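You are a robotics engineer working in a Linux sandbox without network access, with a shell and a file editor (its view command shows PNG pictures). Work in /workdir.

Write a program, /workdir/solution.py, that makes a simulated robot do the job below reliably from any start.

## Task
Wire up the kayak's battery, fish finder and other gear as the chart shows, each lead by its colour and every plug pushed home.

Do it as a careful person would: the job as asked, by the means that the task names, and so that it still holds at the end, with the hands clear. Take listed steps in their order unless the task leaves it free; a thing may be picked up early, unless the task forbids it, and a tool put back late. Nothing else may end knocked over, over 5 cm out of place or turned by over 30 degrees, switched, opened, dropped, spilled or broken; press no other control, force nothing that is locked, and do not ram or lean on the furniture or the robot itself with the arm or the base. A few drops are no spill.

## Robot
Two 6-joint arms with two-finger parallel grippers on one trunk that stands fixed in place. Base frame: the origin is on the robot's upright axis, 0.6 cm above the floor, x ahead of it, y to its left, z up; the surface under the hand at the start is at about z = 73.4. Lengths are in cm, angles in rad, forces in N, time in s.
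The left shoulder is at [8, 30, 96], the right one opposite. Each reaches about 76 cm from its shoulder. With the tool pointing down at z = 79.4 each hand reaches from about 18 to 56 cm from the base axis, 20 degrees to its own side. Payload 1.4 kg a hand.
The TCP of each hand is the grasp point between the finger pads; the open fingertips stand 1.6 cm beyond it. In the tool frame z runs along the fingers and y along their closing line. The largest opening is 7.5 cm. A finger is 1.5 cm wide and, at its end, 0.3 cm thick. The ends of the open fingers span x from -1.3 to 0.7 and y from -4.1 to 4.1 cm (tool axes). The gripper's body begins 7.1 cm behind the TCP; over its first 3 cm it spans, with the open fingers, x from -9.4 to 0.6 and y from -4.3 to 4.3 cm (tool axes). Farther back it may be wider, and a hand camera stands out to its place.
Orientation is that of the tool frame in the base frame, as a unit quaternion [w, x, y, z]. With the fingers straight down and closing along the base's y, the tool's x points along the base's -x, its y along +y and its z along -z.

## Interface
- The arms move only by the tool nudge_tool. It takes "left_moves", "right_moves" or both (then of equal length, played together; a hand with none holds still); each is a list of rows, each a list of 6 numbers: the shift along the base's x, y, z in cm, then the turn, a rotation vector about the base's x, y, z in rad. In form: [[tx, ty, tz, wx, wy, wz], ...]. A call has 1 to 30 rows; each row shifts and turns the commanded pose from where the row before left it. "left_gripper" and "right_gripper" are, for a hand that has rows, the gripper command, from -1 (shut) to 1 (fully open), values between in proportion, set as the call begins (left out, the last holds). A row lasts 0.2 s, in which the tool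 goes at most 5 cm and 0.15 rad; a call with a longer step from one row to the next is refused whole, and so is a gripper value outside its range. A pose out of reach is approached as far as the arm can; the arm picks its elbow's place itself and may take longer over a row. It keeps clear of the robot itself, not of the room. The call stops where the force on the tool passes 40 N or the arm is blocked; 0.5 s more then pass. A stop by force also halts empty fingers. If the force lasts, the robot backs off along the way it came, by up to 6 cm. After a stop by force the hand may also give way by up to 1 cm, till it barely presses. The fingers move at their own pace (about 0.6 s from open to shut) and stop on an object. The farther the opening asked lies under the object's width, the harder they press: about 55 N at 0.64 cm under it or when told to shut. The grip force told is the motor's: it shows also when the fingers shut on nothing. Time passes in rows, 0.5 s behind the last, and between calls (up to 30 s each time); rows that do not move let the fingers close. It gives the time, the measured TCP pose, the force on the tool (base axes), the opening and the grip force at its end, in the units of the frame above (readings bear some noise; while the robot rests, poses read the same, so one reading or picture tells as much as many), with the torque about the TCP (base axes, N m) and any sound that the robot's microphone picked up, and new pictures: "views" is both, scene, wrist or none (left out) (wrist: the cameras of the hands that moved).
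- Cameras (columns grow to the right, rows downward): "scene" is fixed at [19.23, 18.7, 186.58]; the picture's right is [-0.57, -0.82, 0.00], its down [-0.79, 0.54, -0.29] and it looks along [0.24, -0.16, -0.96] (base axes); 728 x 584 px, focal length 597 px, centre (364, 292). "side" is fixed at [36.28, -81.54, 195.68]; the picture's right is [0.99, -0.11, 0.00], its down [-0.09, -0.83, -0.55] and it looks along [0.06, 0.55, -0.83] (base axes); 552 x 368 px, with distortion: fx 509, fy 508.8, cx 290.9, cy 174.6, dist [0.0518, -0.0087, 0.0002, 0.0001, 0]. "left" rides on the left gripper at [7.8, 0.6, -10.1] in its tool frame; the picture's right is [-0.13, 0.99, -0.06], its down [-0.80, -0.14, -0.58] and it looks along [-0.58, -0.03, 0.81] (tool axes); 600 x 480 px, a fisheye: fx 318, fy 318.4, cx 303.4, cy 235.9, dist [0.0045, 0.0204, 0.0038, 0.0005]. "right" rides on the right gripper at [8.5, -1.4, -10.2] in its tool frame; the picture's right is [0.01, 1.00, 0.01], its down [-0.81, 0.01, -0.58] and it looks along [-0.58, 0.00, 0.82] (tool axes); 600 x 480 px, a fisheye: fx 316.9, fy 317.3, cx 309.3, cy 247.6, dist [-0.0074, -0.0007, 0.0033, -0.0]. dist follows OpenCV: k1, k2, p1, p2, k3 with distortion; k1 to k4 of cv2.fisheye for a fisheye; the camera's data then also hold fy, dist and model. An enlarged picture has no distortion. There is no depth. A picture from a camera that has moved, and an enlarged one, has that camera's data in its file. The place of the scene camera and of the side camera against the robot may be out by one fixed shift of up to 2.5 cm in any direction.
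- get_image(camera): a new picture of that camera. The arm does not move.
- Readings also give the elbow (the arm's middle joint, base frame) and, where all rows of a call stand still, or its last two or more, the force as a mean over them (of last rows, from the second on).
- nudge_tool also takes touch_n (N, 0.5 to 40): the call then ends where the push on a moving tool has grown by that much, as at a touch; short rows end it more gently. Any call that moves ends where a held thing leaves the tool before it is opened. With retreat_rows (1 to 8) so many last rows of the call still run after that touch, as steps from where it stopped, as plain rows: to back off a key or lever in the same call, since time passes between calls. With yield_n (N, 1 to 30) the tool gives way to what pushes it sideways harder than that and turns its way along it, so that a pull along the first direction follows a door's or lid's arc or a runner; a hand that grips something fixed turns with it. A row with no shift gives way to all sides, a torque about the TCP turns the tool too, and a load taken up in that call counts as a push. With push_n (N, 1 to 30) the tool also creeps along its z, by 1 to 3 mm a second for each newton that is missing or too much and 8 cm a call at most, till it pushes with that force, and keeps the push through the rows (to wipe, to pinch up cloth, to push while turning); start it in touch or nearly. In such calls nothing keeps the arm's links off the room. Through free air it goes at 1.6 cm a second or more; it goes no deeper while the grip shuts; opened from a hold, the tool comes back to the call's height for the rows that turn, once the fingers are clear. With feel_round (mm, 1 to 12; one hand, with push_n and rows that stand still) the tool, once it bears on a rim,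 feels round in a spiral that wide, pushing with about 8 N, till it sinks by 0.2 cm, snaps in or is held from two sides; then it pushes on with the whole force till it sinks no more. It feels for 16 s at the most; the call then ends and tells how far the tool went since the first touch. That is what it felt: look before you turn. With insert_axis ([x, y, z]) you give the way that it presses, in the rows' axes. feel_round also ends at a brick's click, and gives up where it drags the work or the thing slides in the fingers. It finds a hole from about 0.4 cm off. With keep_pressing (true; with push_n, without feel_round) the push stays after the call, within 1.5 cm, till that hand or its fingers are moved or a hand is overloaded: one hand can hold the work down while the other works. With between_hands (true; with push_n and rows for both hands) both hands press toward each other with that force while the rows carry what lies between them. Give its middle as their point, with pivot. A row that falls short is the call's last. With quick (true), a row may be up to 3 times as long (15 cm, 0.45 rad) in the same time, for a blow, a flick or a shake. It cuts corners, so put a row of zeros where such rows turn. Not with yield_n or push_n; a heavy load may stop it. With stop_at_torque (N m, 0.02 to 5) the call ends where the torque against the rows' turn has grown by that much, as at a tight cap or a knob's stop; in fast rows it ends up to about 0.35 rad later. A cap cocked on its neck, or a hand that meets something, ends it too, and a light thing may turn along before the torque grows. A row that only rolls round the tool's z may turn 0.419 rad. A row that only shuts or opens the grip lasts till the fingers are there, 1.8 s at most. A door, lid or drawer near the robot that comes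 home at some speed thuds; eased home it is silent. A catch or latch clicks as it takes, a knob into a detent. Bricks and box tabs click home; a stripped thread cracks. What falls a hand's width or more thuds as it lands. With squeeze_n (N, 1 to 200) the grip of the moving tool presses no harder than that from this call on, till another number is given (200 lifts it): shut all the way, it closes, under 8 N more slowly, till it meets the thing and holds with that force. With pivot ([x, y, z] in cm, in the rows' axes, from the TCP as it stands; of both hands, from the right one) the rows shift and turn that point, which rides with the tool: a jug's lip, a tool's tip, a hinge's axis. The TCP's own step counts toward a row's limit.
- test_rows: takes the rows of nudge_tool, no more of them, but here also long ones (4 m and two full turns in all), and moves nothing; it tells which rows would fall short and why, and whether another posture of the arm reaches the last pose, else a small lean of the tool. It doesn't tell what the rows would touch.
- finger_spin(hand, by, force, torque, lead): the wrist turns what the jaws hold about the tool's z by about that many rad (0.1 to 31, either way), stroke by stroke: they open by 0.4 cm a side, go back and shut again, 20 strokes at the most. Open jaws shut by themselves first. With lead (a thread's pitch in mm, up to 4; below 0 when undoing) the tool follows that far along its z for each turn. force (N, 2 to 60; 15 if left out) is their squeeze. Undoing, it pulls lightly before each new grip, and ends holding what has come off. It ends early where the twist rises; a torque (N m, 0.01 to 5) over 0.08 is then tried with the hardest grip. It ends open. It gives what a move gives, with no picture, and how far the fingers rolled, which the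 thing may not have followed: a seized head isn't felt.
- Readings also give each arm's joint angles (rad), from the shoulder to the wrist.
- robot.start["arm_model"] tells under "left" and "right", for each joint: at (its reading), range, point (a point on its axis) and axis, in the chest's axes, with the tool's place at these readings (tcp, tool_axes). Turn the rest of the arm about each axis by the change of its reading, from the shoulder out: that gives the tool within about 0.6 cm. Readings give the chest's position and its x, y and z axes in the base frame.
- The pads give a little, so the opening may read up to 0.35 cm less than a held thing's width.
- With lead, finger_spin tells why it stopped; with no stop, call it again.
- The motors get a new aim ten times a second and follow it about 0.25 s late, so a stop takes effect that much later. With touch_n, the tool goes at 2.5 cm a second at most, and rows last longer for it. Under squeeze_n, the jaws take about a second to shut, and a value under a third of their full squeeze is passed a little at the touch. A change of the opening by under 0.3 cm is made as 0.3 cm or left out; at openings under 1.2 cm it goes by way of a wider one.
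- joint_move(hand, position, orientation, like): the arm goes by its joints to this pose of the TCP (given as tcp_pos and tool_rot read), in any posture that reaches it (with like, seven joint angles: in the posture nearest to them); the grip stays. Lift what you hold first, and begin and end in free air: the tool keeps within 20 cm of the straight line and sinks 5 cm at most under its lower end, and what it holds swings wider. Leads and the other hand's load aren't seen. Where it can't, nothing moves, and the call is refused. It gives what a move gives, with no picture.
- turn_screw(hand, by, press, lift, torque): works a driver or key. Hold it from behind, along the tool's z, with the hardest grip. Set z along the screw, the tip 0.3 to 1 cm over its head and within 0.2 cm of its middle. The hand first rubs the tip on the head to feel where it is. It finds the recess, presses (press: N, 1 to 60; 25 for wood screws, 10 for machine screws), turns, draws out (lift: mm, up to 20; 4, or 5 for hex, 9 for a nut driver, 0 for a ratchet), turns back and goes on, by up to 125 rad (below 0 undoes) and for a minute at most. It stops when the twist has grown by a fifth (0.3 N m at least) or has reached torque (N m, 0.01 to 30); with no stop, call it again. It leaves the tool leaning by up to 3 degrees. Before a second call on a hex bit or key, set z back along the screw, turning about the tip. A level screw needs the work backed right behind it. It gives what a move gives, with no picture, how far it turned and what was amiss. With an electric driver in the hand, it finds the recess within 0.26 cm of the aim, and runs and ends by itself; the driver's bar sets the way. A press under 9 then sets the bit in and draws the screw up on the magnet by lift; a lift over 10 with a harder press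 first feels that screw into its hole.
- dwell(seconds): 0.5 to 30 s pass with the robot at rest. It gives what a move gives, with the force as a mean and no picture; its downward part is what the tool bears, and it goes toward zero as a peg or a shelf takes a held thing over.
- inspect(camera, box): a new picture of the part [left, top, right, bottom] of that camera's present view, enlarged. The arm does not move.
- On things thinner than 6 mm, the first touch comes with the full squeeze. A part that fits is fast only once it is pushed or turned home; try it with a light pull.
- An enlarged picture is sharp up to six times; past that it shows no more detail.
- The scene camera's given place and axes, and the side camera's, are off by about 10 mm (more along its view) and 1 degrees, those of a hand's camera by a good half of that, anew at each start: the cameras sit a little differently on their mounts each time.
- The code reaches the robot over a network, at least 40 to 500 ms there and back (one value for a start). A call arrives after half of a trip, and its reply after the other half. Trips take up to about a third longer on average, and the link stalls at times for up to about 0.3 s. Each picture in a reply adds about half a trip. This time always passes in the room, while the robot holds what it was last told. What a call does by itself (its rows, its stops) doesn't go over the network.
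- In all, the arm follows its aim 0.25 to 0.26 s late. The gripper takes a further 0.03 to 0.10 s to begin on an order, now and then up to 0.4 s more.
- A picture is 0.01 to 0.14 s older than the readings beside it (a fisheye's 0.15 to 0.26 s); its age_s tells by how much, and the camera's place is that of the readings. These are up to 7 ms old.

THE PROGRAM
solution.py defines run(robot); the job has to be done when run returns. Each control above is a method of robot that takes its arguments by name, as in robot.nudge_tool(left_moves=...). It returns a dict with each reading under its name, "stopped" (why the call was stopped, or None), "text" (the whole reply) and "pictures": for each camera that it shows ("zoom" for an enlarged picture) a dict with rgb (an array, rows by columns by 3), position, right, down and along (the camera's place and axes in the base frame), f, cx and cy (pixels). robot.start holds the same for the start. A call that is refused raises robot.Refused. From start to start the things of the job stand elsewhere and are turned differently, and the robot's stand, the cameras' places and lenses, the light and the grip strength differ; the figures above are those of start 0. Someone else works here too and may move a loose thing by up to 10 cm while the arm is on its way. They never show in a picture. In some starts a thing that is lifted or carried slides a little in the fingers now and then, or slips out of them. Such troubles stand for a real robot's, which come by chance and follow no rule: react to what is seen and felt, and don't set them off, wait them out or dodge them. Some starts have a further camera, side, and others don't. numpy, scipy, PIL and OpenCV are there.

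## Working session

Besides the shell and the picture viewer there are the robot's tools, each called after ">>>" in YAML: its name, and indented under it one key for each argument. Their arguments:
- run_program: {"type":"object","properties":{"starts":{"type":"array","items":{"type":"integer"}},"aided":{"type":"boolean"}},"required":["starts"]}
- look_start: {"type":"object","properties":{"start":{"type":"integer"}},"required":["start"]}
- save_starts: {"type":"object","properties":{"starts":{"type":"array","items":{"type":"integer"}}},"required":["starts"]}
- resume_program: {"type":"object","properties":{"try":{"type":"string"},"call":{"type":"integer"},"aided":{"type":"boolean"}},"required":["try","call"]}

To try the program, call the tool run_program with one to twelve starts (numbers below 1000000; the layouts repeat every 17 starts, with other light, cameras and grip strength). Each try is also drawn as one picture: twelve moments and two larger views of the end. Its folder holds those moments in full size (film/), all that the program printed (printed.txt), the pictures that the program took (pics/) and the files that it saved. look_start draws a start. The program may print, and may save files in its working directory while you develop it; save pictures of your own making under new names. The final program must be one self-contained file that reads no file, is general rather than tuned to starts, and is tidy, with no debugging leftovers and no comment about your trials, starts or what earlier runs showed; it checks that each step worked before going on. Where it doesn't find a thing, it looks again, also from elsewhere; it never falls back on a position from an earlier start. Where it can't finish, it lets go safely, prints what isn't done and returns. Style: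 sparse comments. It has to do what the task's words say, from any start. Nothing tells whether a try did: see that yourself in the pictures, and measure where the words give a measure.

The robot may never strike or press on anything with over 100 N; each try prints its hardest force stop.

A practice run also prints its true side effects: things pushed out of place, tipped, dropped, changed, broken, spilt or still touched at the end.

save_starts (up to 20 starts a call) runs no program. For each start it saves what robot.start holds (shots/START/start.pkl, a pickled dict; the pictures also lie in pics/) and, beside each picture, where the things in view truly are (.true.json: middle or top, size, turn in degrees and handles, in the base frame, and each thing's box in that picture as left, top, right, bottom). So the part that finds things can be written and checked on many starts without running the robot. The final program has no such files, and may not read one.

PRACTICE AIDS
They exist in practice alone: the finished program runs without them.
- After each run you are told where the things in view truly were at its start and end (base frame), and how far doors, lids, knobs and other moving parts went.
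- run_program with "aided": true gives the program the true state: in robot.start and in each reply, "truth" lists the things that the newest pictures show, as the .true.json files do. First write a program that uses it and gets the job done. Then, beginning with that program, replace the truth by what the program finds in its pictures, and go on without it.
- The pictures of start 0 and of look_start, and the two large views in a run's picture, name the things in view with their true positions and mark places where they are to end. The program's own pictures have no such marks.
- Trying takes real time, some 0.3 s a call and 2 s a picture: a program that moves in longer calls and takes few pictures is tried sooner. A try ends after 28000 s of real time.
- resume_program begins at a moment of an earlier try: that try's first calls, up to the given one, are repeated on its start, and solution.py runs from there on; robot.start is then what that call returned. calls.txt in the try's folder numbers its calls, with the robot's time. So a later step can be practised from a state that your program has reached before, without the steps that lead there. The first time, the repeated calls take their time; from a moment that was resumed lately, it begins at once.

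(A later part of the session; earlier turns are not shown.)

```bash
cd /workdir && cat src/p1*.py src/p2*.py
```

```text
"""Wires the kayak's gear as its chart shows. Lengths are in cm, in the base frame."""
import itertools

import cv2
import numpy as np
from scipy import ndimage, sparse
from scipy.optimize import least_squares, linear_sum_assignment
from scipy.sparse.csgraph import connected_components
from scipy.spatial.transform import Rotation

UP = np.array([0.0, 0.0, 1.0])
JOINTS = [0, 1, 3, 4, 5, 6]
JOINT_PLAY = np.radians([0.26, 0.42, 0.48, 0.36, 0.29, 0.24])
JOINT_BACKLASH = np.radians([0.14, 0, 0, 0, 0.04, 0])
JOINT_STIFFNESS = np.array([80.0, 80, 80, 10, 10, 10])
CALIBRATION_SPREAD = np.r_[np.radians([1.3, 0.4, 0.3, 2.5, 1.3, 2.5]), [0.4] * 3, [0.009] * 3]


class Trouble(Exception):
    """A step did not work."""


# ---------------------------------------------------------------- geometry

def norm(v):
    return np.linalg.norm(v, axis=-1)


def unit(v):
    v = np.asarray(v, float)
    return v / (np.linalg.norm(v, axis=-1, keepdims=True) + 1e-12)


def turn(vector):
    return cv2.Rodrigues(np.asarray(vector, float))[0]


def turn_vector(matrix):
    return Rotation.from_matrix(matrix).as_rotvec()


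def skew(v):
    return np.cross(np.eye(3), v[..., None, :])


def frame(position, axes):
    pose = np.eye(4)
    pose[:3, :3], pose[:3, 3] = axes, position
    return pose


def place(pose, points):
    return np.asarray(points, float) @ pose[:3, :3].T + pose[:3, 3]


def shifted(pose, shift):
    return frame(pose[:3, 3] + shift, pose[:3, :3])


def step_between(a, b):
    return np.r_[b[:3, 3] - a[:3, 3], turn_vector(b[:3, :3] @ a[:3, :3].T)]


def stepped(pose, step):
    return frame(pose[:3, 3] + step[:3], turn(step[3:]) @ pose[:3, :3])


def heading(yaw, rise=0.0):
    yaw, rise = np.radians([yaw, rise])
    return np.array([np.cos(yaw) * np.cos(rise), np.sin(yaw) * np.cos(rise), np.sin(rise)])


def yaw_of(v):
    return np.degrees(np.arctan2(v[1], v[0]))


def rise_of(v):
    return np.degrees(np.arcsin(np.clip(unit(v)[2], -1, 1)))


def angle_between(a, b):
    return np.degrees(np.arccos(np.clip(unit(a) @ unit(b), -1, 1)))


def tool_pose(position, yaw, lean):
    """Fingers down, leant forward by lean and headed along yaw (degrees)."""
    axes = turn(UP * np.radians(yaw)) @ turn([0, -np.radians(lean), 0]) @ np.diag([-1.0, 1, -1])
    return frame(position, axes)


def meeting_point(origins, directions, weights=1.0):
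    across = np.eye(3) - directions[:, :, None] * directions[:, None]
    across = across * np.reshape(weights, (-1, 1, 1))
    return np.linalg.lstsq(across.sum(0), np.einsum('nij,nj->i', across, origins), rcond=None)[0]


def finger_points(opening):
    """Points on the outside of either finger, from its tip up, in the tool frame."""
    outline = [(0.5, 1.6, 0.3), (-0.5, 1.6, 0.3), (0.6, 0.3, 0.6), (-1.5, 0.3, 0.6), (0.6, -1.5, 1.2), (-3, -1.5, 0.9),
               (0.6, -3.5, 1.9), (-5, -3.4, 1.2), (-7.3, -4.7, 1.5), (-8.3, -5, 1.8), (-9.2, -5.3, 2), (0.6, -6, 2.7),
               (-4, -6, 2.7)]
    return np.array([[(x, way * (opening / 2 + y), z) for x, z, thick in outline for y in (0, thick)]
                     for way in (1, -1)])


def camera_pose(picture):
    axes = np.c_[picture['right'], picture['down'], picture['along']]
    return frame(picture['position'], Rotation.from_matrix(axes).as_matrix())


class View:
    """A picture with its lens and its best known pose."""

    def __init__(self, picture, arm=None):
        self.rgb = np.ascontiguousarray(picture['rgb'], np.uint8)
        self.size = np.array(self.rgb.shape[1::-1])
        self.focal = np.array([picture['f'], picture.get('fy', picture['f'])])
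        self.centre = np.array([picture['cx'], picture['cy']]) - 0.5
        self.fisheye = picture.get('model') == 'fisheye'
        self.dist = np.asarray(picture.get('dist', [0, 0]), float)[:4 if self.fisheye else 2]
        self.pose = camera_pose(picture)
        self.blurred = {}
        self.fingers = np.zeros(self.rgb.shape[:2], np.uint8)
        self.arm = arm
        if arm:
            self.joints = arm.nearest_joints(self.pose @ np.linalg.inv(arm.mount), arm.joints) - arm.slack
            self.pose = arm.camera_at(self.joints)
            for finger in place(arm.pose_at(self.joints), finger_points(arm.opening)):
                cv2.fillConvexPoly(self.fingers, cv2.convexHull(self.project(finger).clip(-9999, 9999).astype(np.int32)), 1)

    @property
    def origin(self):
        return self.pose[:3, 3]

    @property
    def grey(self):
        return cv2.cvtColor(self.rgb, cv2.COLOR_RGB2GRAY)

    def logs(self, blur):
        """The picture's logarithm, blurred by about so many pixels."""
        level = round(3 * np.log(max(blur, 0.5)))
        if level not in self.blurred:
            self.blurred[level] = np.log(cv2.GaussianBlur(self.rgb.astype(np.float32), (0, 0), np.exp(level / 3)) + 10)
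        return self.blurred[level]

    def _stretch(self, r):
        return 1 + sum(k * r ** (2 * i + 2) for i, k in enumerate(self.dist))

    def project(self, points):
        local = (np.asarray(points, float) - self.origin) @ self.pose[:3, :3]
        off = norm(local[..., :2]) + 1e-12
        r = np.arctan2(off, local[..., 2]) if self.fisheye else off / np.maximum(local[..., 2], 1e-3)
        r = r * self._stretch(np.minimum(r, 1.3))
        return local[..., :2] * (r / off)[..., None] * self.focal + self.centre

    def rays(self, pixels):
        flat = (np.asarray(pixels, float) - self.centre) / self.focal
        r = seen = norm(flat) + 1e-12
        for _ in range(10):
            r = seen / self._stretch(r)
        if self.fisheye:
            r = np.tan(np.minimum(r, 1.5))
        local = np.concatenate([flat * (r / seen)[..., None], np.ones(r.shape + (1,))], -1)
        return unit(local) @ self.pose[:3, :3].T

    def on_level(self, pixels, z):
        rays = self.rays(pixels)
        return self.origin + rays * ((z - self.origin[2]) / np.minimum(rays[..., 2:], -1e-3))

    def shows(self, points, margin=0):
        pixels = self.project(points)
        column, row = np.moveaxis(pixels.clip(0, self.size - 1).astype(int), -1, 0)
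        return np.all((pixels >= margin) & (pixels < self.size - 1 - margin), -1) & (self.fingers[row, column] == 0)

    def pixels_per_cm(self, point):
        across = unit(np.cross(point - self.origin, self.pose[:3, 2] + 1e-6))
        return norm(self.project(point + 0.1 * across) - self.project(point)) * 10

    def sample(self, points, image=None):
        pixels = self.project(points).astype(np.float32)
        return cv2.remap(self.rgb if image is None else image, pixels, None, cv2.INTER_LINEAR,
                         borderMode=cv2.BORDER_REPLICATE)


# ---------------------------------------------------------------- arms

class Arm:
    """One arm's kinematics. Joint angles are those the motors read; poses are true unless named read."""

    def __init__(self, start, name):
        model = start['arm_model'][name]
        chest = frame(start['chest position'], np.array(start['chest axes']).T)
        self.name = name
        self.side = 1 if name == 'left' else -1
        self.home = np.array(model['at'])[JOINTS]
        self.limits = np.array(model['range'])[JOINTS].T
        self.points = place(chest, model['point'])[JOINTS]
        self.axes = unit(np.array(model['axis'])[JOINTS] @ chest[:3, :3].T)
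        self.tool = chest @ frame(model['tcp'], Rotation.from_matrix(np.array(model['tool_axes']).T).as_matrix())
        self.mount = np.linalg.inv(self.tool) @ camera_pose(start['pictures'][name])
        self.errors = np.zeros(12)  # joint offsets, then the camera's shift and turn on its mount
        self.droop = np.zeros(6)  # the middle of the band in which friction holds each joint behind its aim
        self.joints = self.home
        self.read(start, [self.home])
        self.aim = self.joints

    def read(self, reply, course):
        """Takes in a reply's readings. The course of aims that led there tells how the gears' slack lies."""
        w, x, y, z = reply[self.name + '_tool_rot']
        pose = frame(reply[self.name + '_tcp_pos'], Rotation.from_quat([x, y, z, w]).as_matrix())
        motors = self.nearest_joints(pose, np.array(reply[self.name + '_joint angles'])[JOINTS])
        moved = motors - self.joints
        for aim in course:
            moved = np.where(np.abs(course[-1] - aim) > 2.2 * JOINT_PLAY, course[-1] - aim, moved)
        self.slack = moved.clip(-JOINT_BACKLASH, JOINT_BACKLASH)
        self.joints = motors - self.slack
        self.force = np.array(reply[self.name + '_force'])
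        self.opening = reply[self.name + '_grip_width']

    def chain(self, joints):
        """The tool's pose and each joint's point and axis."""
        axes, shift, points, spins = np.eye(3), np.zeros(3), [], []
        for point, axis, angle in zip(self.points, self.axes, joints - self.home):
            points.append(axes @ point + shift)
            spins.append(axes @ axis)
            axes = axes @ turn(axis * angle)
            shift = points[-1] - axes @ point
        return frame(shift, axes) @ self.tool, np.array(points), np.array(spins)

    def jacobian(self, joints, at=None):
        pose, points, spins = self.chain(joints)
        return np.r_[np.cross(spins, (pose[:3, 3] if at is None else at) - points).T, spins.T]

    def nearest_joints(self, read_pose, joints):
        weight = np.array([0.05] * 3 + [1.0] * 3)
        for _ in range(25):
            pose, points, spins = self.chain(joints)
            miss = step_between(pose, read_pose) * weight
            if np.abs(miss).max() < 2e-5:
                break
            slope = np.c_[np.cross(spins, pose[:3, 3] - points), spins] * weight
            change = np.linalg.solve(slope @ slope.T + 1e-4 * np.eye(6), slope @ miss)
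            joints = joints + change / max(1, np.abs(change).max() / 0.5)
        return joints

    def bend(self, joints):
        """How far the links lie from the motors' readings: offsets, and sag under their weight."""
        pose, points, spins = self.chain(joints)
        centres = np.array([points[0], (points[1] + points[2]) / 2, (points[2] + points[3]) / 2,
                            points[4], points[5], points[5] + 4 * pose[:3, 2]])
        weights = np.triu(np.tile([0, 14.4, 9.6, 4.6, 3.9, 5.9], (6, 1)))
        levers = (weights @ centres - weights.sum(1)[:, None] * points) / 100
        torque = np.sum(spins * np.cross(levers, -UP), 1)
        sag = np.array([0, 0.045, 0.04, 0.25, 0, 0]) * torque
        sag[4] = 0.2 * np.tanh(torque[4] / 0.1)
        return self.errors[:6] + np.radians(sag)

    def pose_at(self, joints):
        return self.chain(joints + self.bend(joints))[0]

    @property
    def pose(self):
        return self.pose_at(self.joints)

    @property
    def camera(self):
        """The camera's pose in the tool frame."""
        return stepped(self.mount, self.errors[6:])

    def camera_at(self, joints):
        return self.pose_at(joints) @ self.camera

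    def joints_for(self, pose, near=None, margin=0.03):
        """The readings at which the tool truly is at this pose, or None if it is out of reach."""
        if near is None:
            bearing = yaw_of(place(pose, [-4.4, 0, -16]) - self.points[0])
            twist = (yaw_of(pose[:3, 1]) - 90 - bearing + 180) % 360 - 180
            near = np.array([np.radians(bearing) * self.axes[0, 2], 0.3, 2.1, 0.3, np.pi / 2,
                             np.radians(twist) * self.axes[5, 2]])
        links = self.nearest_joints(pose, near)
        if np.abs(self.chain(links)[0] - pose).max() > 0.01:
            return None
        joints = links - self.bend(links)
        return joints if np.all((joints > self.limits[0] + margin) & (joints < self.limits[1] - margin)) else None


# ---------------------------------------------------------------- self-calibration

def feature_tracks(views):
    """Features of the room seen in three views or more: (view, track, ray in the camera) per sighting."""
    sift = cv2.SIFT_create(1500, contrastThreshold=0.02)
    rays, marks = [], []
    for view in views:
        stack = np.array([v.grey for v in views if v.arm is view.arm])
        room = cv2.erode((np.percentile(stack, 85, axis=0) > 90).astype(np.uint8), np.ones((9, 9)))
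        points, found = sift.detectAndCompute(view.grey, room)
        if found is None:
            points, found = [], np.zeros((0, 128), np.float32)
        pixels = np.reshape([p.pt for p in points], (-1, 2)) - 0.25
        rays.append(view.rays(pixels) @ view.pose[:3, :3])
        marks.append(np.sqrt(found / found.sum(1, keepdims=True)))
    first = np.cumsum([0] + [len(r) for r in rays])
    links = [np.zeros((0, 2), int)]
    for a, b in itertools.combinations(range(len(views)), 2):
        if min(len(rays[a]), len(rays[b])) < 20:
            continue
        likeness = marks[a] @ marks[b].T
        i, j = np.arange(len(likeness)), likeness.argmax(1)
        keep, best = likeness.argmax(0)[j] == i, likeness[i, j]
        likeness[i, j] = 0
        keep &= 1 - best < 0.55 * (1 - likeness.max(1))
        keep &= norm(rays[a] - rays[b][j]) > (0.02 if views[a].arm is views[b].arm else 0)
        i, j = i[keep], j[keep]
        if len(i) >= 14:
            flat = [r[:, :2] / r[:, 2:] for r in (rays[a][i], rays[b][j])]
            agree = cv2.findEssentialMat(*flat, np.eye(3), cv2.RANSAC, 0.999, 0.004)[1]
            if agree is not None and agree.sum() >= 14:
                links.append(np.c_[i + first[a], j + first[b]][agree.ravel() > 0])
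    links = np.concatenate(links)
    graph = sparse.coo_matrix((np.ones(len(links)), links.T), shape=(first[-1],) * 2)
    track = connected_components(graph, directed=False)[1]
    seen_in = np.repeat(np.arange(len(views)), np.diff(first))
    spread = np.bincount(np.unique(np.c_[track, seen_in], axis=0)[:, 0])
    keep = ((spread >= 3) & (np.bincount(track) <= spread * 1.2))[track]
    return seen_in[keep], np.unique(track[keep], return_inverse=True)[1], np.concatenate(rays)[keep]


def calibrate(arms, views):
    """Bundle adjustment of both arms' joint offsets and camera mounts. Gives the agreeing sightings per arm."""
    seen_in, track, rays = feature_tracks(views)
    if len(track) < 100:
        return [0, 0]
    count, marks = len(views), track.max() + 1
    own = [slice(0, 12) if v.arm is arms[0] else slice(12, 24) for v in views]
    state = np.r_[arms[0].errors, arms[1].errors, np.zeros(6 * count)]
    prior = np.r_[CALIBRATION_SPREAD, CALIBRATION_SPREAD, np.tile([0.06] * 3 + [0.002] * 3, count)] ** -2

    def sightings():
        arms[0].errors, arms[1].errors = state[:12].copy(), state[12:24].copy()
        for view, wobble in zip(views, state[24:].reshape(-1, 6)):
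            view.pose = stepped(view.arm.camera_at(view.joints), wobble)
        poses = np.array([v.pose for v in views])[seen_in]
        return poses[:, :3, 3], np.einsum('nij,nj->ni', poses[:, :3, :3], rays)

    def rough_points(origins, directions):
        lead = np.unique(track, return_index=True)[1]
        trials = origins[lead] + directions[lead] * np.geomspace(10, 500, 60)[:, None, None]
        cost = [np.bincount(track, norm(unit(t[track] - origins) - directions)) for t in trials]
        return trials[np.argmin(cost, 0), np.arange(marks)]

    def blocks(values, index):
        return sparse.bsr_matrix((values, index, np.arange(len(index) + 1)),
                                 shape=(3 * len(index), values.shape[2] * (count if index is seen_in else marks)))

    for k in range(40):
        origins, directions = sightings()
        if k in (0, 8):
            points = rough_points(origins, directions)
        reach = norm(points[track] - origins)
        towards = unit(points[track] - origins)
        miss = towards - directions
        weight = 500 / np.hypot(1, norm(miss) / max(0.0015, 0.05 * 0.8 ** k))[:, None, None]
        slope = (np.eye(3) - towards[:, :, None] * towards[:, None]) / reach[:, None, None] * weight
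        by_point = blocks(slope, track)
        by_view = blocks(np.concatenate([-slope, skew(directions) * weight], 2), seen_in)
        spread = np.c_[np.zeros((6 * count, 24)), np.eye(6 * count)]
        for i, view in enumerate(views):
            links = view.joints + view.arm.bend(view.joints)
            on_mount = np.kron(np.eye(2), view.arm.chain(links)[0][:3, :3])
            spread[6 * i:6 * i + 6, own[i]] = np.c_[view.arm.jacobian(links, view.origin), on_mount]
        far = np.bincount(track, reach) / np.bincount(track)
        inverse = (by_point.T @ by_point + sparse.diags(np.repeat(10 / far ** 2, 3))).tobsr((3, 3))
        inverse.data = np.linalg.inv(inverse.data)
        mixed, residual = by_view.T @ by_point, (miss * weight[:, 0]).ravel()
        reduced = (by_view.T @ by_view - mixed @ inverse @ mixed.T).toarray()
        pull = by_view.T @ residual - mixed @ (inverse @ (by_point.T @ residual))
        change = -np.linalg.solve(spread.T @ reduced @ spread + np.diag(prior), spread.T @ pull + prior * state)
        moves = -(inverse @ (by_point.T @ residual + mixed.T @ (spread @ change))).reshape(-1, 3)
        points = points + moves / np.maximum(1, norm(moves) / (0.3 * far))[:, None]
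        state += change
    sightings()
    agreeing = np.bincount(seen_in[norm(miss) < 0.004], minlength=count)
    return [sum(n for n, v in zip(agreeing, views) if v.arm is arm) for arm in arms]


# ---------------------------------------------------------------- moving and looking

def straight_path(arm, joints, goal, pace=3.0):
    """Joint angles along the straight line to a pose, or None if the arm cannot follow it."""
    start = arm.pose_at(joints)
    step = step_between(start, goal)
    count = max(1, int(np.ceil(max(norm(step[:3]) / pace, norm(step[3:]) / 0.12))))
    path = []
    for k in range(1, count + 1):
        following = arm.joints_for(stepped(start, step * k / count), joints, margin=0.01)
        if following is None or np.abs(following - joints).max() > 0.45:
            return None
        joints = following
        path.append(joints)
    return path


def joint_path(arm, joints, goal):
    step = step_between(arm.chain(joints)[0], arm.chain(goal)[0])
    count = max(1, int(np.ceil(max(np.abs(goal - joints).max() / 0.1, norm(step[:3]) / 2.5))))
    return list(np.linspace(joints, goal, count + 1)[1:])


class Rig:
    """The robot's controls, in calibrated terms."""

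    def __init__(self, robot):
        self.robot = robot
        self.arms = [Arm(robot.start, 'left'), Arm(robot.start, 'right')]

    def other(self, arm):
        return self.arms[arm is self.arms[0]]

    def follow(self, paths, opening=None, **options):
        """Plays {arm: joint path}. Gives the last reply; its 'stopped' tells if a path was cut short."""
        courses = {arm: [arm.aim] for arm in paths}
        for arm, course in courses.items():
            for joints in paths[arm]:
                step = step_between(arm.chain(course[-1])[0], arm.chain(joints)[0])
                course += list(np.linspace(course[-1], joints, int(max(norm(step[:3]) / 4.2, norm(step[3:]) / 0.14)) + 2)[1:])
            if opening is not None:
                options[arm.name + '_gripper'] = float(np.clip(opening / 3.75 - 1, -1, 1))
        length = max(len(course) for course in courses.values())
        for course in courses.values():
            course += course[-1:] * (length - len(course))
        for first in range(0, length - 1, 30):
            parts = {arm: course[first:first + 31] for arm, course in courses.items()}
            for arm, part in parts.items():
                poses = [arm.chain(joints)[0] for joints in part]
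                options[arm.name + '_moves'] = [step_between(a, b).tolist() for a, b in zip(poses, poses[1:])]
            reply = dict(self.robot.nudge_tool(**options))
            if 'short' in reply['text'] and not reply['stopped']:
                reply['stopped'] = 'it fell short'
            for arm, part in parts.items():
                arm.read(reply, part)
                arm.aim = arm.joints + arm.droop if reply['stopped'] else part[-1]
            if reply['stopped']:
                break
        return reply

    def glide(self, paths, **options):
        """Follows {arm: joint path}, easing out, with each joint's aim ahead by what its friction takes."""
        courses, endings = {}, {}
        for arm, path in paths.items():
            before = path[-2] if len(path) > 1 else arm.joints
            path = [arm.joints] + path[:-1] + [before + (path[-1] - before) * part for part in (0.5, 0.8, 0.95, 1)]
            ways = np.tanh(np.diff(path, axis=0) / 0.001)
            ways[-4:] = np.tanh((path[-1] - before) / 0.001)
            courses[arm], endings[arm] = path[1:] + arm.droop + JOINT_PLAY * ways, (before, ways[-1])
        reply = self.follow(courses, **options)
        if reply['stopped']:
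            raise Trouble('an arm was stopped: ' + reply['stopped'])
        for arm, (before, way) in endings.items():
            lag, moved = arm.aim - arm.joints, arm.joints - before
            arm.droop = np.where(moved * way > 0.001, lag - JOINT_PLAY * np.sign(moved),
                                 arm.droop.clip(lag - JOINT_PLAY, lag + JOINT_PLAY)).clip(-0.03, 0.03)
        return reply

    def line(self, arm, goal, pace=3.0, **options):
        path = straight_path(arm, arm.joints, goal, pace)
        if path is None:
            raise Trouble('a pose is out of reach')
        return self.glide({arm: path}, **options)

    def grip(self, arm, opening):
        return self.follow({arm: [arm.aim] * 3}, opening)

    def look(self, arm):
        return View(self.robot.get_image(camera=arm.name)['pictures'][arm.name], arm)

    def lens(self, arm):
        """A hand's camera as it stands now, without a new picture."""
        view = View(self.robot.start['pictures'][arm.name])
        view.pose = arm.camera_at(arm.joints)
        return view

    def zoom(self, arm, point, radius):
        """An enlarged picture round a point."""
        lens = self.lens(arm)
        half = np.clip(radius * lens.pixels_per_cm(point), 45, lens.size[1] / 2)
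        middle = np.clip(lens.project(point), half, lens.size - half)
        box = [int(round(v)) for v in np.r_[middle - half, middle + half]]
        return View(self.robot.inspect(camera=arm.name, box=box)['pictures']['zoom'], arm)
```

```bash
cd /workdir && cat src/p3*.py src/p4*.py
```

```text
# ---------------------------------------------------------------- ports

RING_RADIUS = 0.88


def ring_sightings(view):
    """Rough places of bright rings with a dark inside, ranged by their size."""
    grey = cv2.resize(view.grey, None, fx=2, fy=2, interpolation=cv2.INTER_CUBIC)
    ridges = cv2.morphologyEx(cv2.GaussianBlur(grey, (0, 0), 1), cv2.MORPH_TOPHAT, np.ones((13, 13)))
    found = []
    for level in (70, 45, 28, 16):
        outlines, tree = cv2.findContours((ridges > level).astype(np.uint8), cv2.RETR_CCOMP, cv2.CHAIN_APPROX_NONE)
        for outline, link in zip(outlines, tree[0] if outlines else []):
            if link[3] < 0 or not 24 < len(outline) < 260:
                continue
            middle, sides, _ = cv2.fitEllipse(outline)
            if min(sides) < 0.35 * max(sides) or abs(cv2.contourArea(outline) / np.prod(sides) - 0.78) > 0.04:
                continue
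            ray = view.rays((np.array(middle) - 0.5) / 2)
            point = view.origin + ray * view.pixels_per_cm(view.origin + ray * 30) * 30 * 1.5 / (max(sides) / 2)
            if all(norm(unit(p - view.origin) - ray) > 0.01 for p in found):
                found.append(point)
    return found


def find_rings(views):
    """Places where ring sightings from several views meet."""
    seen = [(k, p) for k, view in enumerate(views) for p in ring_sightings(view)]
    seen = [(k, p) for k, p in seen if 28 < p[0] < 85 and 66 < p[2] < 88]
    if len(seen) < 3:
        return []
    source, guesses = (np.array(column) for column in zip(*seen))
    origins = np.array([views[k].origin for k in source])
    rays, ranges = unit(guesses - origins), norm(guesses - origins)

    def agreeing(point):
        reach = np.sum((point - origins) * rays, 1)
        return (norm(point - origins - rays * reach[:, None]) < 0.25) & (np.abs(reach / ranges - 1) < 0.22)

    votes = []
    for a, b in itertools.combinations(range(len(seen)), 2):
        if norm(guesses[a] - guesses[b]) < 9 and rays[a] @ rays[b] < 0.985:
            vote = agreeing(meeting_point(origins[[a, b]], rays[[a, b]]))
            if vote[a] and vote[b]:
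                votes.append(vote)
    votes, rings = np.reshape(votes, (-1, len(seen))), []
    while len(votes) and votes.sum(1).max() >= 3:
        best = votes[votes.sum(1).argmax()]
        rings.append(meeting_point(origins[best], rays[best]))
        votes = votes & ~best
    return rings


def ring_marks(view, grid, inward, radius):
    """How much of an upright ring a view shows round each point of a grid, 0 to 1."""
    white = view.logs(0.6).min(2)
    marks = 0
    for angle in np.arange(20) * np.pi / 10:
        spoke = np.cross(inward, UP) * np.cos(angle) + UP * np.sin(angle)
        inner, crest, outer = (view.sample(grid + spoke * radius * part, white) for part in (0.6, 1, 1.45))
        marks += np.tanh((crest - np.maximum(inner, outer)) / 0.4).clip(0) / 20
    return marks * view.shows(grid, 3)


def face_grid(centre, inward, across, heights):
    """Points on an upright face, as a picture seen from its front."""
    right = np.cross(inward, UP)
    return centre + across[None, :, None] * right + heights[:, None, None] * UP


def sight_ring(view, centre, inward, radius=RING_RADIUS, leeway=0.8):
    """Where on its face a view shows a ring: (point, radius, visible share), or None."""
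    cell = 0.04
    span = np.arange(-round((leeway + 1.4) / cell), round((leeway + 1.4) / cell) + 1) * cell
    white = cv2.GaussianBlur(view.rgb.min(2).astype(np.float32), (0, 0), max(0.3, 0.02 * view.pixels_per_cm(centre)))
    patch = np.log(view.sample(face_grid(centre, inward, span, span), white) + 12)
    angles = np.linspace(0, 2 * np.pi, 72, endpoint=False)
    spokes = np.c_[np.cos(angles), np.sin(angles)]

    def at(points):
        return cv2.remap(patch, ((points - span[0]) / cell).astype(np.float32), None, cv2.INTER_LINEAR)

    def ridge(middle, r):
        inner, crest, outer = (at(middle + spokes * (r + d)) for d in (-0.24, 0, 0.24))
        return crest - np.maximum(inner, outer)

    steps = np.arange(-leeway, leeway + 0.01, 0.06)
    trials = np.stack(np.meshgrid(steps, steps), -1).reshape(-1, 1, 2)
    middle = trials[ridge(trials, radius).clip(0, 0.7).sum(1).argmax(), 0]
    radii = radius + np.linspace(-0.22, 0.22, 23)
    strength = ridge(middle, radii[7:-7, None, None]).max(0)
    clear = strength > max(0.2, 0.55 * np.percentile(strength, 90))
    if clear.mean() < 0.2:
        return None
    profile = np.exp(at(middle + spokes * radii[:, None, None]))[:, clear]
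    profile = np.maximum(profile - (0.4 * profile.max(0) + 0.6 * profile[[0, -1]].max(0)), 1e-6)
    crest = middle + spokes[clear] * (radii @ profile / profile.sum(0))[:, None]
    fit = least_squares(lambda v: np.r_[norm(crest - v[:2]) - v[2], (v[2] - radius) * (1 if clear.mean() > 0.8 else 9)],
                        np.r_[middle, radius], loss='soft_l1', f_scale=0.02)
    share = np.sum(np.abs(fit.fun[:-1]) < 0.06) / len(spokes)
    if share < 0.2:
        return None
    return face_grid(centre, inward, fit.x[:1], fit.x[1:2])[0, 0], fit.x[2], share

# ---------------------------------------------------------------- plugs

PLUG_FACE, PLUG_TIP, PLUG_TAIL = 1.35, 2.23, -2.28  # from the middle of its coloured body
COLOURS = ['red', 'white', 'blue', 'green', 'yellow']
TRACE_STEP = 0.75


class Plug:
    """A plug: the middle of its body, and its axis towards the pin."""
    radius = 0.75

    def __init__(self, colour, centre, axis, scale, score=0.0):
        self.colour, self.centre, self.axis, self.scale, self.score = colour, centre, unit(axis), scale, score

    def at(self, along):
        return self.centre + np.multiply.outer(along, self.axis) * self.scale

    def moved(self, pose):
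        return type(self)(self.colour, place(pose, self.centre), pose[:3, :3] @ self.axis, self.scale, self.score)


class Stretch(Plug):
    """A short stretch of a lead's cable, which can be taken like a plug."""
    radius = 0.24


def tint(logs, colour):
    r, g, b = np.moveaxis(logs, -1, 0)
    if colour == 'red':
        return r - np.maximum(g, b) - 0.3 * np.maximum(g - b, 0)
    if colour == 'yellow':
        return np.minimum(r, g) - b - np.maximum(g - r, 0)
    if colour == 'green':
        return 1.5 * (g - np.maximum(r, b))
    if colour == 'blue':
        return 1.5 * (b - np.maximum(r, g))
    return 1.5 * logs.min(-1) - 0.7 * logs.max(-1) - 3.6


def plug_edges(facing):
    """Edge samples of a plug whose axis has this cosine to the line of sight.

    Columns: along the axis, sideways, bulge; the outward normal, sideways and ahead; 1 on the boot, 0 on the body.
    """
    def arc(along, radius, bulge, outward, boot, count):
        t = (np.arange(count) + 0.5) * np.pi / count
        normal = unit(np.c_[abs(facing) * np.cos(t) * bulge, np.sin(t)]) * outward
        return np.c_[np.full(count, along), radius * np.cos(t), radius * np.sin(t) * bulge, normal, np.full(count, boot)]

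    def flanks(ends, radii, boot, count):
        return [[along, radius * way, 0, way, 0, boot] for way in (1, -1)
                for along, radius in np.linspace([ends[0], radii[0]], [ends[1], radii[1]], count)]

    end_on = abs(facing) > 0.88
    behind = 1 if facing > 0 else -1
    edges = [flanks((-0.85, 1.15), (0.75, 0.75), 0, 3 if end_on else 7),
             arc(*((1.25, 0.75) if abs(facing) > 0.7 else (1.35, 0.65)), 1, 1, 0, 12 if end_on else 8),
             arc(*((-0.95, 0.75) if end_on else (-1.35, 0.56)), -1, -1, 0, 8 if end_on else 4),
             flanks((-2.15, -1.6), (0.32, 0.4), 1, 2 if end_on else 3),
             arc(-1.35, 0.43, behind, 1, 1, 10 if end_on else 5),
             arc(-2.28, 0.24, behind, -1, 1, 6 if end_on else 3)]
    return np.concatenate(edges)


def plug_scores(view, plug, centres, axes, reach):
    """How well each trial pose's edges show in a view, 0 to 1, comparing the picture reach cm to either side."""
    edges = plug_edges(np.mean(axes @ unit(plug.centre - view.origin)))
    sight = unit(centres - view.origin)[:, None]
    axes = axes[:, None]
    side = unit(np.cross(axes, sight))
    ahead = np.cross(sight, side)
    bulge = np.cross(axes, side) * np.sign(np.sum(axes * sight, -1, keepdims=True))
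    points = centres[:, None] + (edges[:, :1] * axes + edges[:, 1:2] * side + edges[:, 2:3] * bulge) * plug.scale
    outward = (edges[:, 3:4] * side + edges[:, 4:5] * ahead) * reach
    logs = view.logs(reach * view.pixels_per_cm(plug.centre) * 0.7)
    inner, outer = view.sample(points - outward, logs), view.sample(points + outward, logs)
    boot = edges[:, 5] > 0
    rise = np.where(boot, outer.max(-1) - inner.max(-1), tint(inner, plug.colour) - tint(outer, plug.colour))
    marks = 0.75 * np.tanh(rise / np.where(boot, 0.5, 0.3)) + 0.25 * np.tanh(norm(inner - outer) / 0.4)
    body, tail = marks[:, ~boot].mean(1), marks[:, boot].mean(1)
    return 0.45 * body + 0.25 * tail + 0.3 * np.minimum(body, tail)


def fit_plug(views, plug, up, spread, reaches):
    """The best pose near a guess. Spread: cm along, beside and above it, then its swing and tilt in rad."""
    side = unit(np.cross(up, plug.axis))
    basis = np.array([plug.axis, side, np.cross(plug.axis, side)])
    noise = np.random.default_rng(0)
    best, shape = np.zeros(5), np.eye(5)
    for reach in np.repeat(reaches, 3):
        trials = best + noise.standard_normal((400, 5)) @ np.linalg.cholesky(shape).T
        trials[0] = best
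        changes = trials * spread
        centres, axes = plug.centre + changes[:, :3] @ basis, unit(plug.axis + changes[:, 3:] @ basis[1:])
        scores = np.array([plug_scores(view, plug, centres, axes, reach) for view in views])
        order = np.argsort(0.004 * np.sum(trials ** 2, 1) - scores.sum(0))
        best, shape = trials[order[0]], 1.5 * np.cov(trials[order[:30]].T) + 1e-4 * np.eye(5)
    return Plug(plug.colour, centres[order[0]], axes[order[0]], plug.scale, scores[:, order[0]].min())


def body_colour(view, plug):
    """The colour that a view shows on a plug's body, or None if its boot is not dark."""
    side = unit(np.cross(plug.axis, plug.centre - view.origin))
    spots = plug.at(np.linspace(-0.5, 1.1, 7))[:, None] + np.linspace(-0.4, 0.4, 5)[:, None] * side
    body = np.median(view.sample(spots, view.logs(0.6)), (0, 1))
    boot = view.sample(plug.at(np.linspace(-2.2, -1.4, 7))[None], view.logs(0.6)).max(-1).min()
    if body.max() - boot < 0.15:
        return None
    strengths = {colour: tint(body, colour) for colour in ('red', 'green', 'blue')}
    strengths.update(yellow=tint(body, 'yellow') - 0.15, white=0.25)
    return max(strengths, key=strengths.get)


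def level_grid(centre, half, cell):
    """Points on a level, as a picture from above."""
    xs, ys = (np.arange(-h, h, cell) for h in half)
    return centre + np.stack(np.broadcast_arrays(xs[:, None], ys, 0.0), -1)


def spot_plugs(view, colour, grid, free, scale):
    """Plugs of a colour that lie on the free part of a level grid, best first."""
    cell = grid[0, 1, 1] - grid[0, 0, 1]
    strength = tint(view.sample(grid, view.logs(cell * view.pixels_per_cm(grid.mean((0, 1))) / 2)), colour)

    def opened(width):
        return cv2.morphologyEx(strength, cv2.MORPH_OPEN,
                                cv2.getStructuringElement(cv2.MORPH_ELLIPSE, (int(width / cell) | 1,) * 2))

    blobs = cv2.GaussianBlur(opened(0.9) - opened(3.2), (0, 0), 0.45 / cell)
    peaks = (blobs == cv2.dilate(blobs, np.ones((int(1.5 / cell),) * 2))) & (blobs > 0.06) & free & view.shows(grid, 6)
    headings = np.array([heading(yaw) for yaw in range(0, 360, 10)])
    found = []
    for centre in grid[peaks][np.argsort(-blobs[peaks])[:16]]:
        axes = np.tile(headings, (3, 1))
        centres = centre + axes * np.repeat([-0.3, 0, 0.3], len(headings))[:, None]
        scores = plug_scores(view, Plug(colour, centre, UP, scale), centres, axes, 0.25)
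        if scores.max() > 0.27:
            guess = Plug(colour, centres[scores.argmax()], axes[scores.argmax()], scale)
            plug = fit_plug([view], guess, UP, [0.3, 0.3, 0.05, 0.2, 0.05], [0.2])
            if plug.score > 0.48 and body_colour(view, plug) == colour:
                found.append(plug)
    return sorted(found, key=lambda plug: -plug.score)


class Clutter:
    """Where views show leads on a level grid."""

    def __init__(self, views, grid):
        self.grid, self.cell = grid, grid[0, 1, 1] - grid[0, 0, 1]
        self.strength = {colour: np.zeros(grid.shape[:2], np.float32) for colour in COLOURS}
        self.distances = {}
        ranges = np.array([norm(grid - view.origin) + 999 * ~view.shows(grid) for view in views])
        for view, near in zip(views, ranges < np.minimum(ranges.min(0) + 12, 999)):
            logs = view.sample(grid, view.logs(0.06 * view.pixels_per_cm(grid.mean((0, 1)))))
            bench = cv2.medianBlur((logs * 45).astype(np.uint8), int(5 / self.cell) | 1) / 45
            for colour, strength in self.strength.items():
                usual = tint(bench, colour).clip(-9 if colour == 'white' else 0)
                np.maximum(strength, (tint(logs, colour) - usual) * near, out=strength)
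        self.strength['white'] -= (np.max([self.strength[c] for c in COLOURS if c != 'white'], 0) - 0.2).clip(0)

    def at(self, image, points):
        cells = (points - self.grid[0, 0])[..., :2] / self.cell
        return ndimage.map_coordinates(image, np.moveaxis(cells, -1, 0), order=1)

    def mask(self, colours):
        strengths = np.array([self.strength[colour] for colour in COLOURS])
        mask = (strengths.max(0) > 0.24) & np.isin(COLOURS, colours)[strengths.argmax(0)]
        _, labels, stats, _ = cv2.connectedComponentsWithStats(mask.astype(np.uint8))
        return mask & (stats[labels, cv2.CC_STAT_AREA] * self.cell ** 2 > 0.9)

    def room(self, points, colour):
        """Each point's distance from the leads of the other colours."""
        if colour not in self.distances:
            free = ~self.mask([other for other in COLOURS if other != colour])
            self.distances[colour] = cv2.distanceTransform(free.astype(np.uint8), cv2.DIST_L2, 5).clip(0, 999) * self.cell
        return self.at(self.distances[colour], points)

    def cable_marks(self, colour, points, ahead):
        left, middle, right = (self.at(self.strength[colour], points + np.cross(UP, ahead) * aside)
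                               for aside in (0.55, 0, -0.55))
        ridge = middle - 0.7 * np.maximum(left, right) - 0.3 * np.minimum(left, right)
        return np.tanh(ridge / 0.22).clip(0) + 0.2 * middle.clip(0, 1)

    def fit_stretch(self, stretch):
        """The stretch of cable that lies nearest a guess."""
        aside, swing = (values.reshape(-1, 1) for values in np.mgrid[-1.8:1.8:73j, -0.5:0.5:11j])
        side = np.cross(UP, stretch.axis)
        centres, axes = stretch.centre + aside * side, unit(stretch.axis + swing * side)
        scores = np.mean([self.cable_marks(stretch.colour, centres + axes * along + side * off, axes)
                          for along in np.linspace(-1, 1, 7) for off in (-0.15, 0.15)], 0)
        best = np.argmax(scores - 0.04 * aside[:, 0] ** 2)
        return Stretch(stretch.colour, centres[best], axes[best], stretch.scale, scores[best])

    def trace(self, colour, start, direction):
        """The course of a cable from a point on, in steps of TRACE_STEP."""
        points = start + np.outer(np.linspace(-0.4, 0.4, 5), unit(np.cross(UP, direction)))
        paths, angles = points[:, None], np.full(5, np.radians(yaw_of(direction)))
        scores, peaks, best, course = np.zeros(5), np.zeros(5), 0, paths[2]
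        bends = np.array([-0.5, -0.28, -0.12, 0, 0.12, 0.28, 0.5])
        while len(paths) and paths.shape[1] < 110:
            angles = (angles[:, None] + bends).ravel()
            parents = np.repeat(np.arange(len(paths)), len(bends))
            ahead = np.c_[np.cos(angles), np.sin(angles), 0 * angles]
            points = paths[parents, -1] + ahead * TRACE_STEP
            scores = (scores[:, None] - bends ** 2).ravel() + self.cable_marks(colour, points, ahead) - 0.55
            peaks = np.maximum(peaks[parents], scores)
            order = np.argsort(-scores)[:500]
            cells = np.round(np.c_[points[:, :2], angles][order] / 0.2)
            order = order[np.sort(np.unique(cells, axis=0, return_index=True)[1])][:120]
            order = order[scores[order] > np.maximum(peaks[order], best - 2) - 3.8]
            paths = np.concatenate([paths[parents[order]], points[order, None]], 1)
            angles, scores, peaks = angles[order], scores[order], peaks[order]
            if len(scores) and scores[0] > best:
                best, course = scores[0], paths[0]
        return course
```

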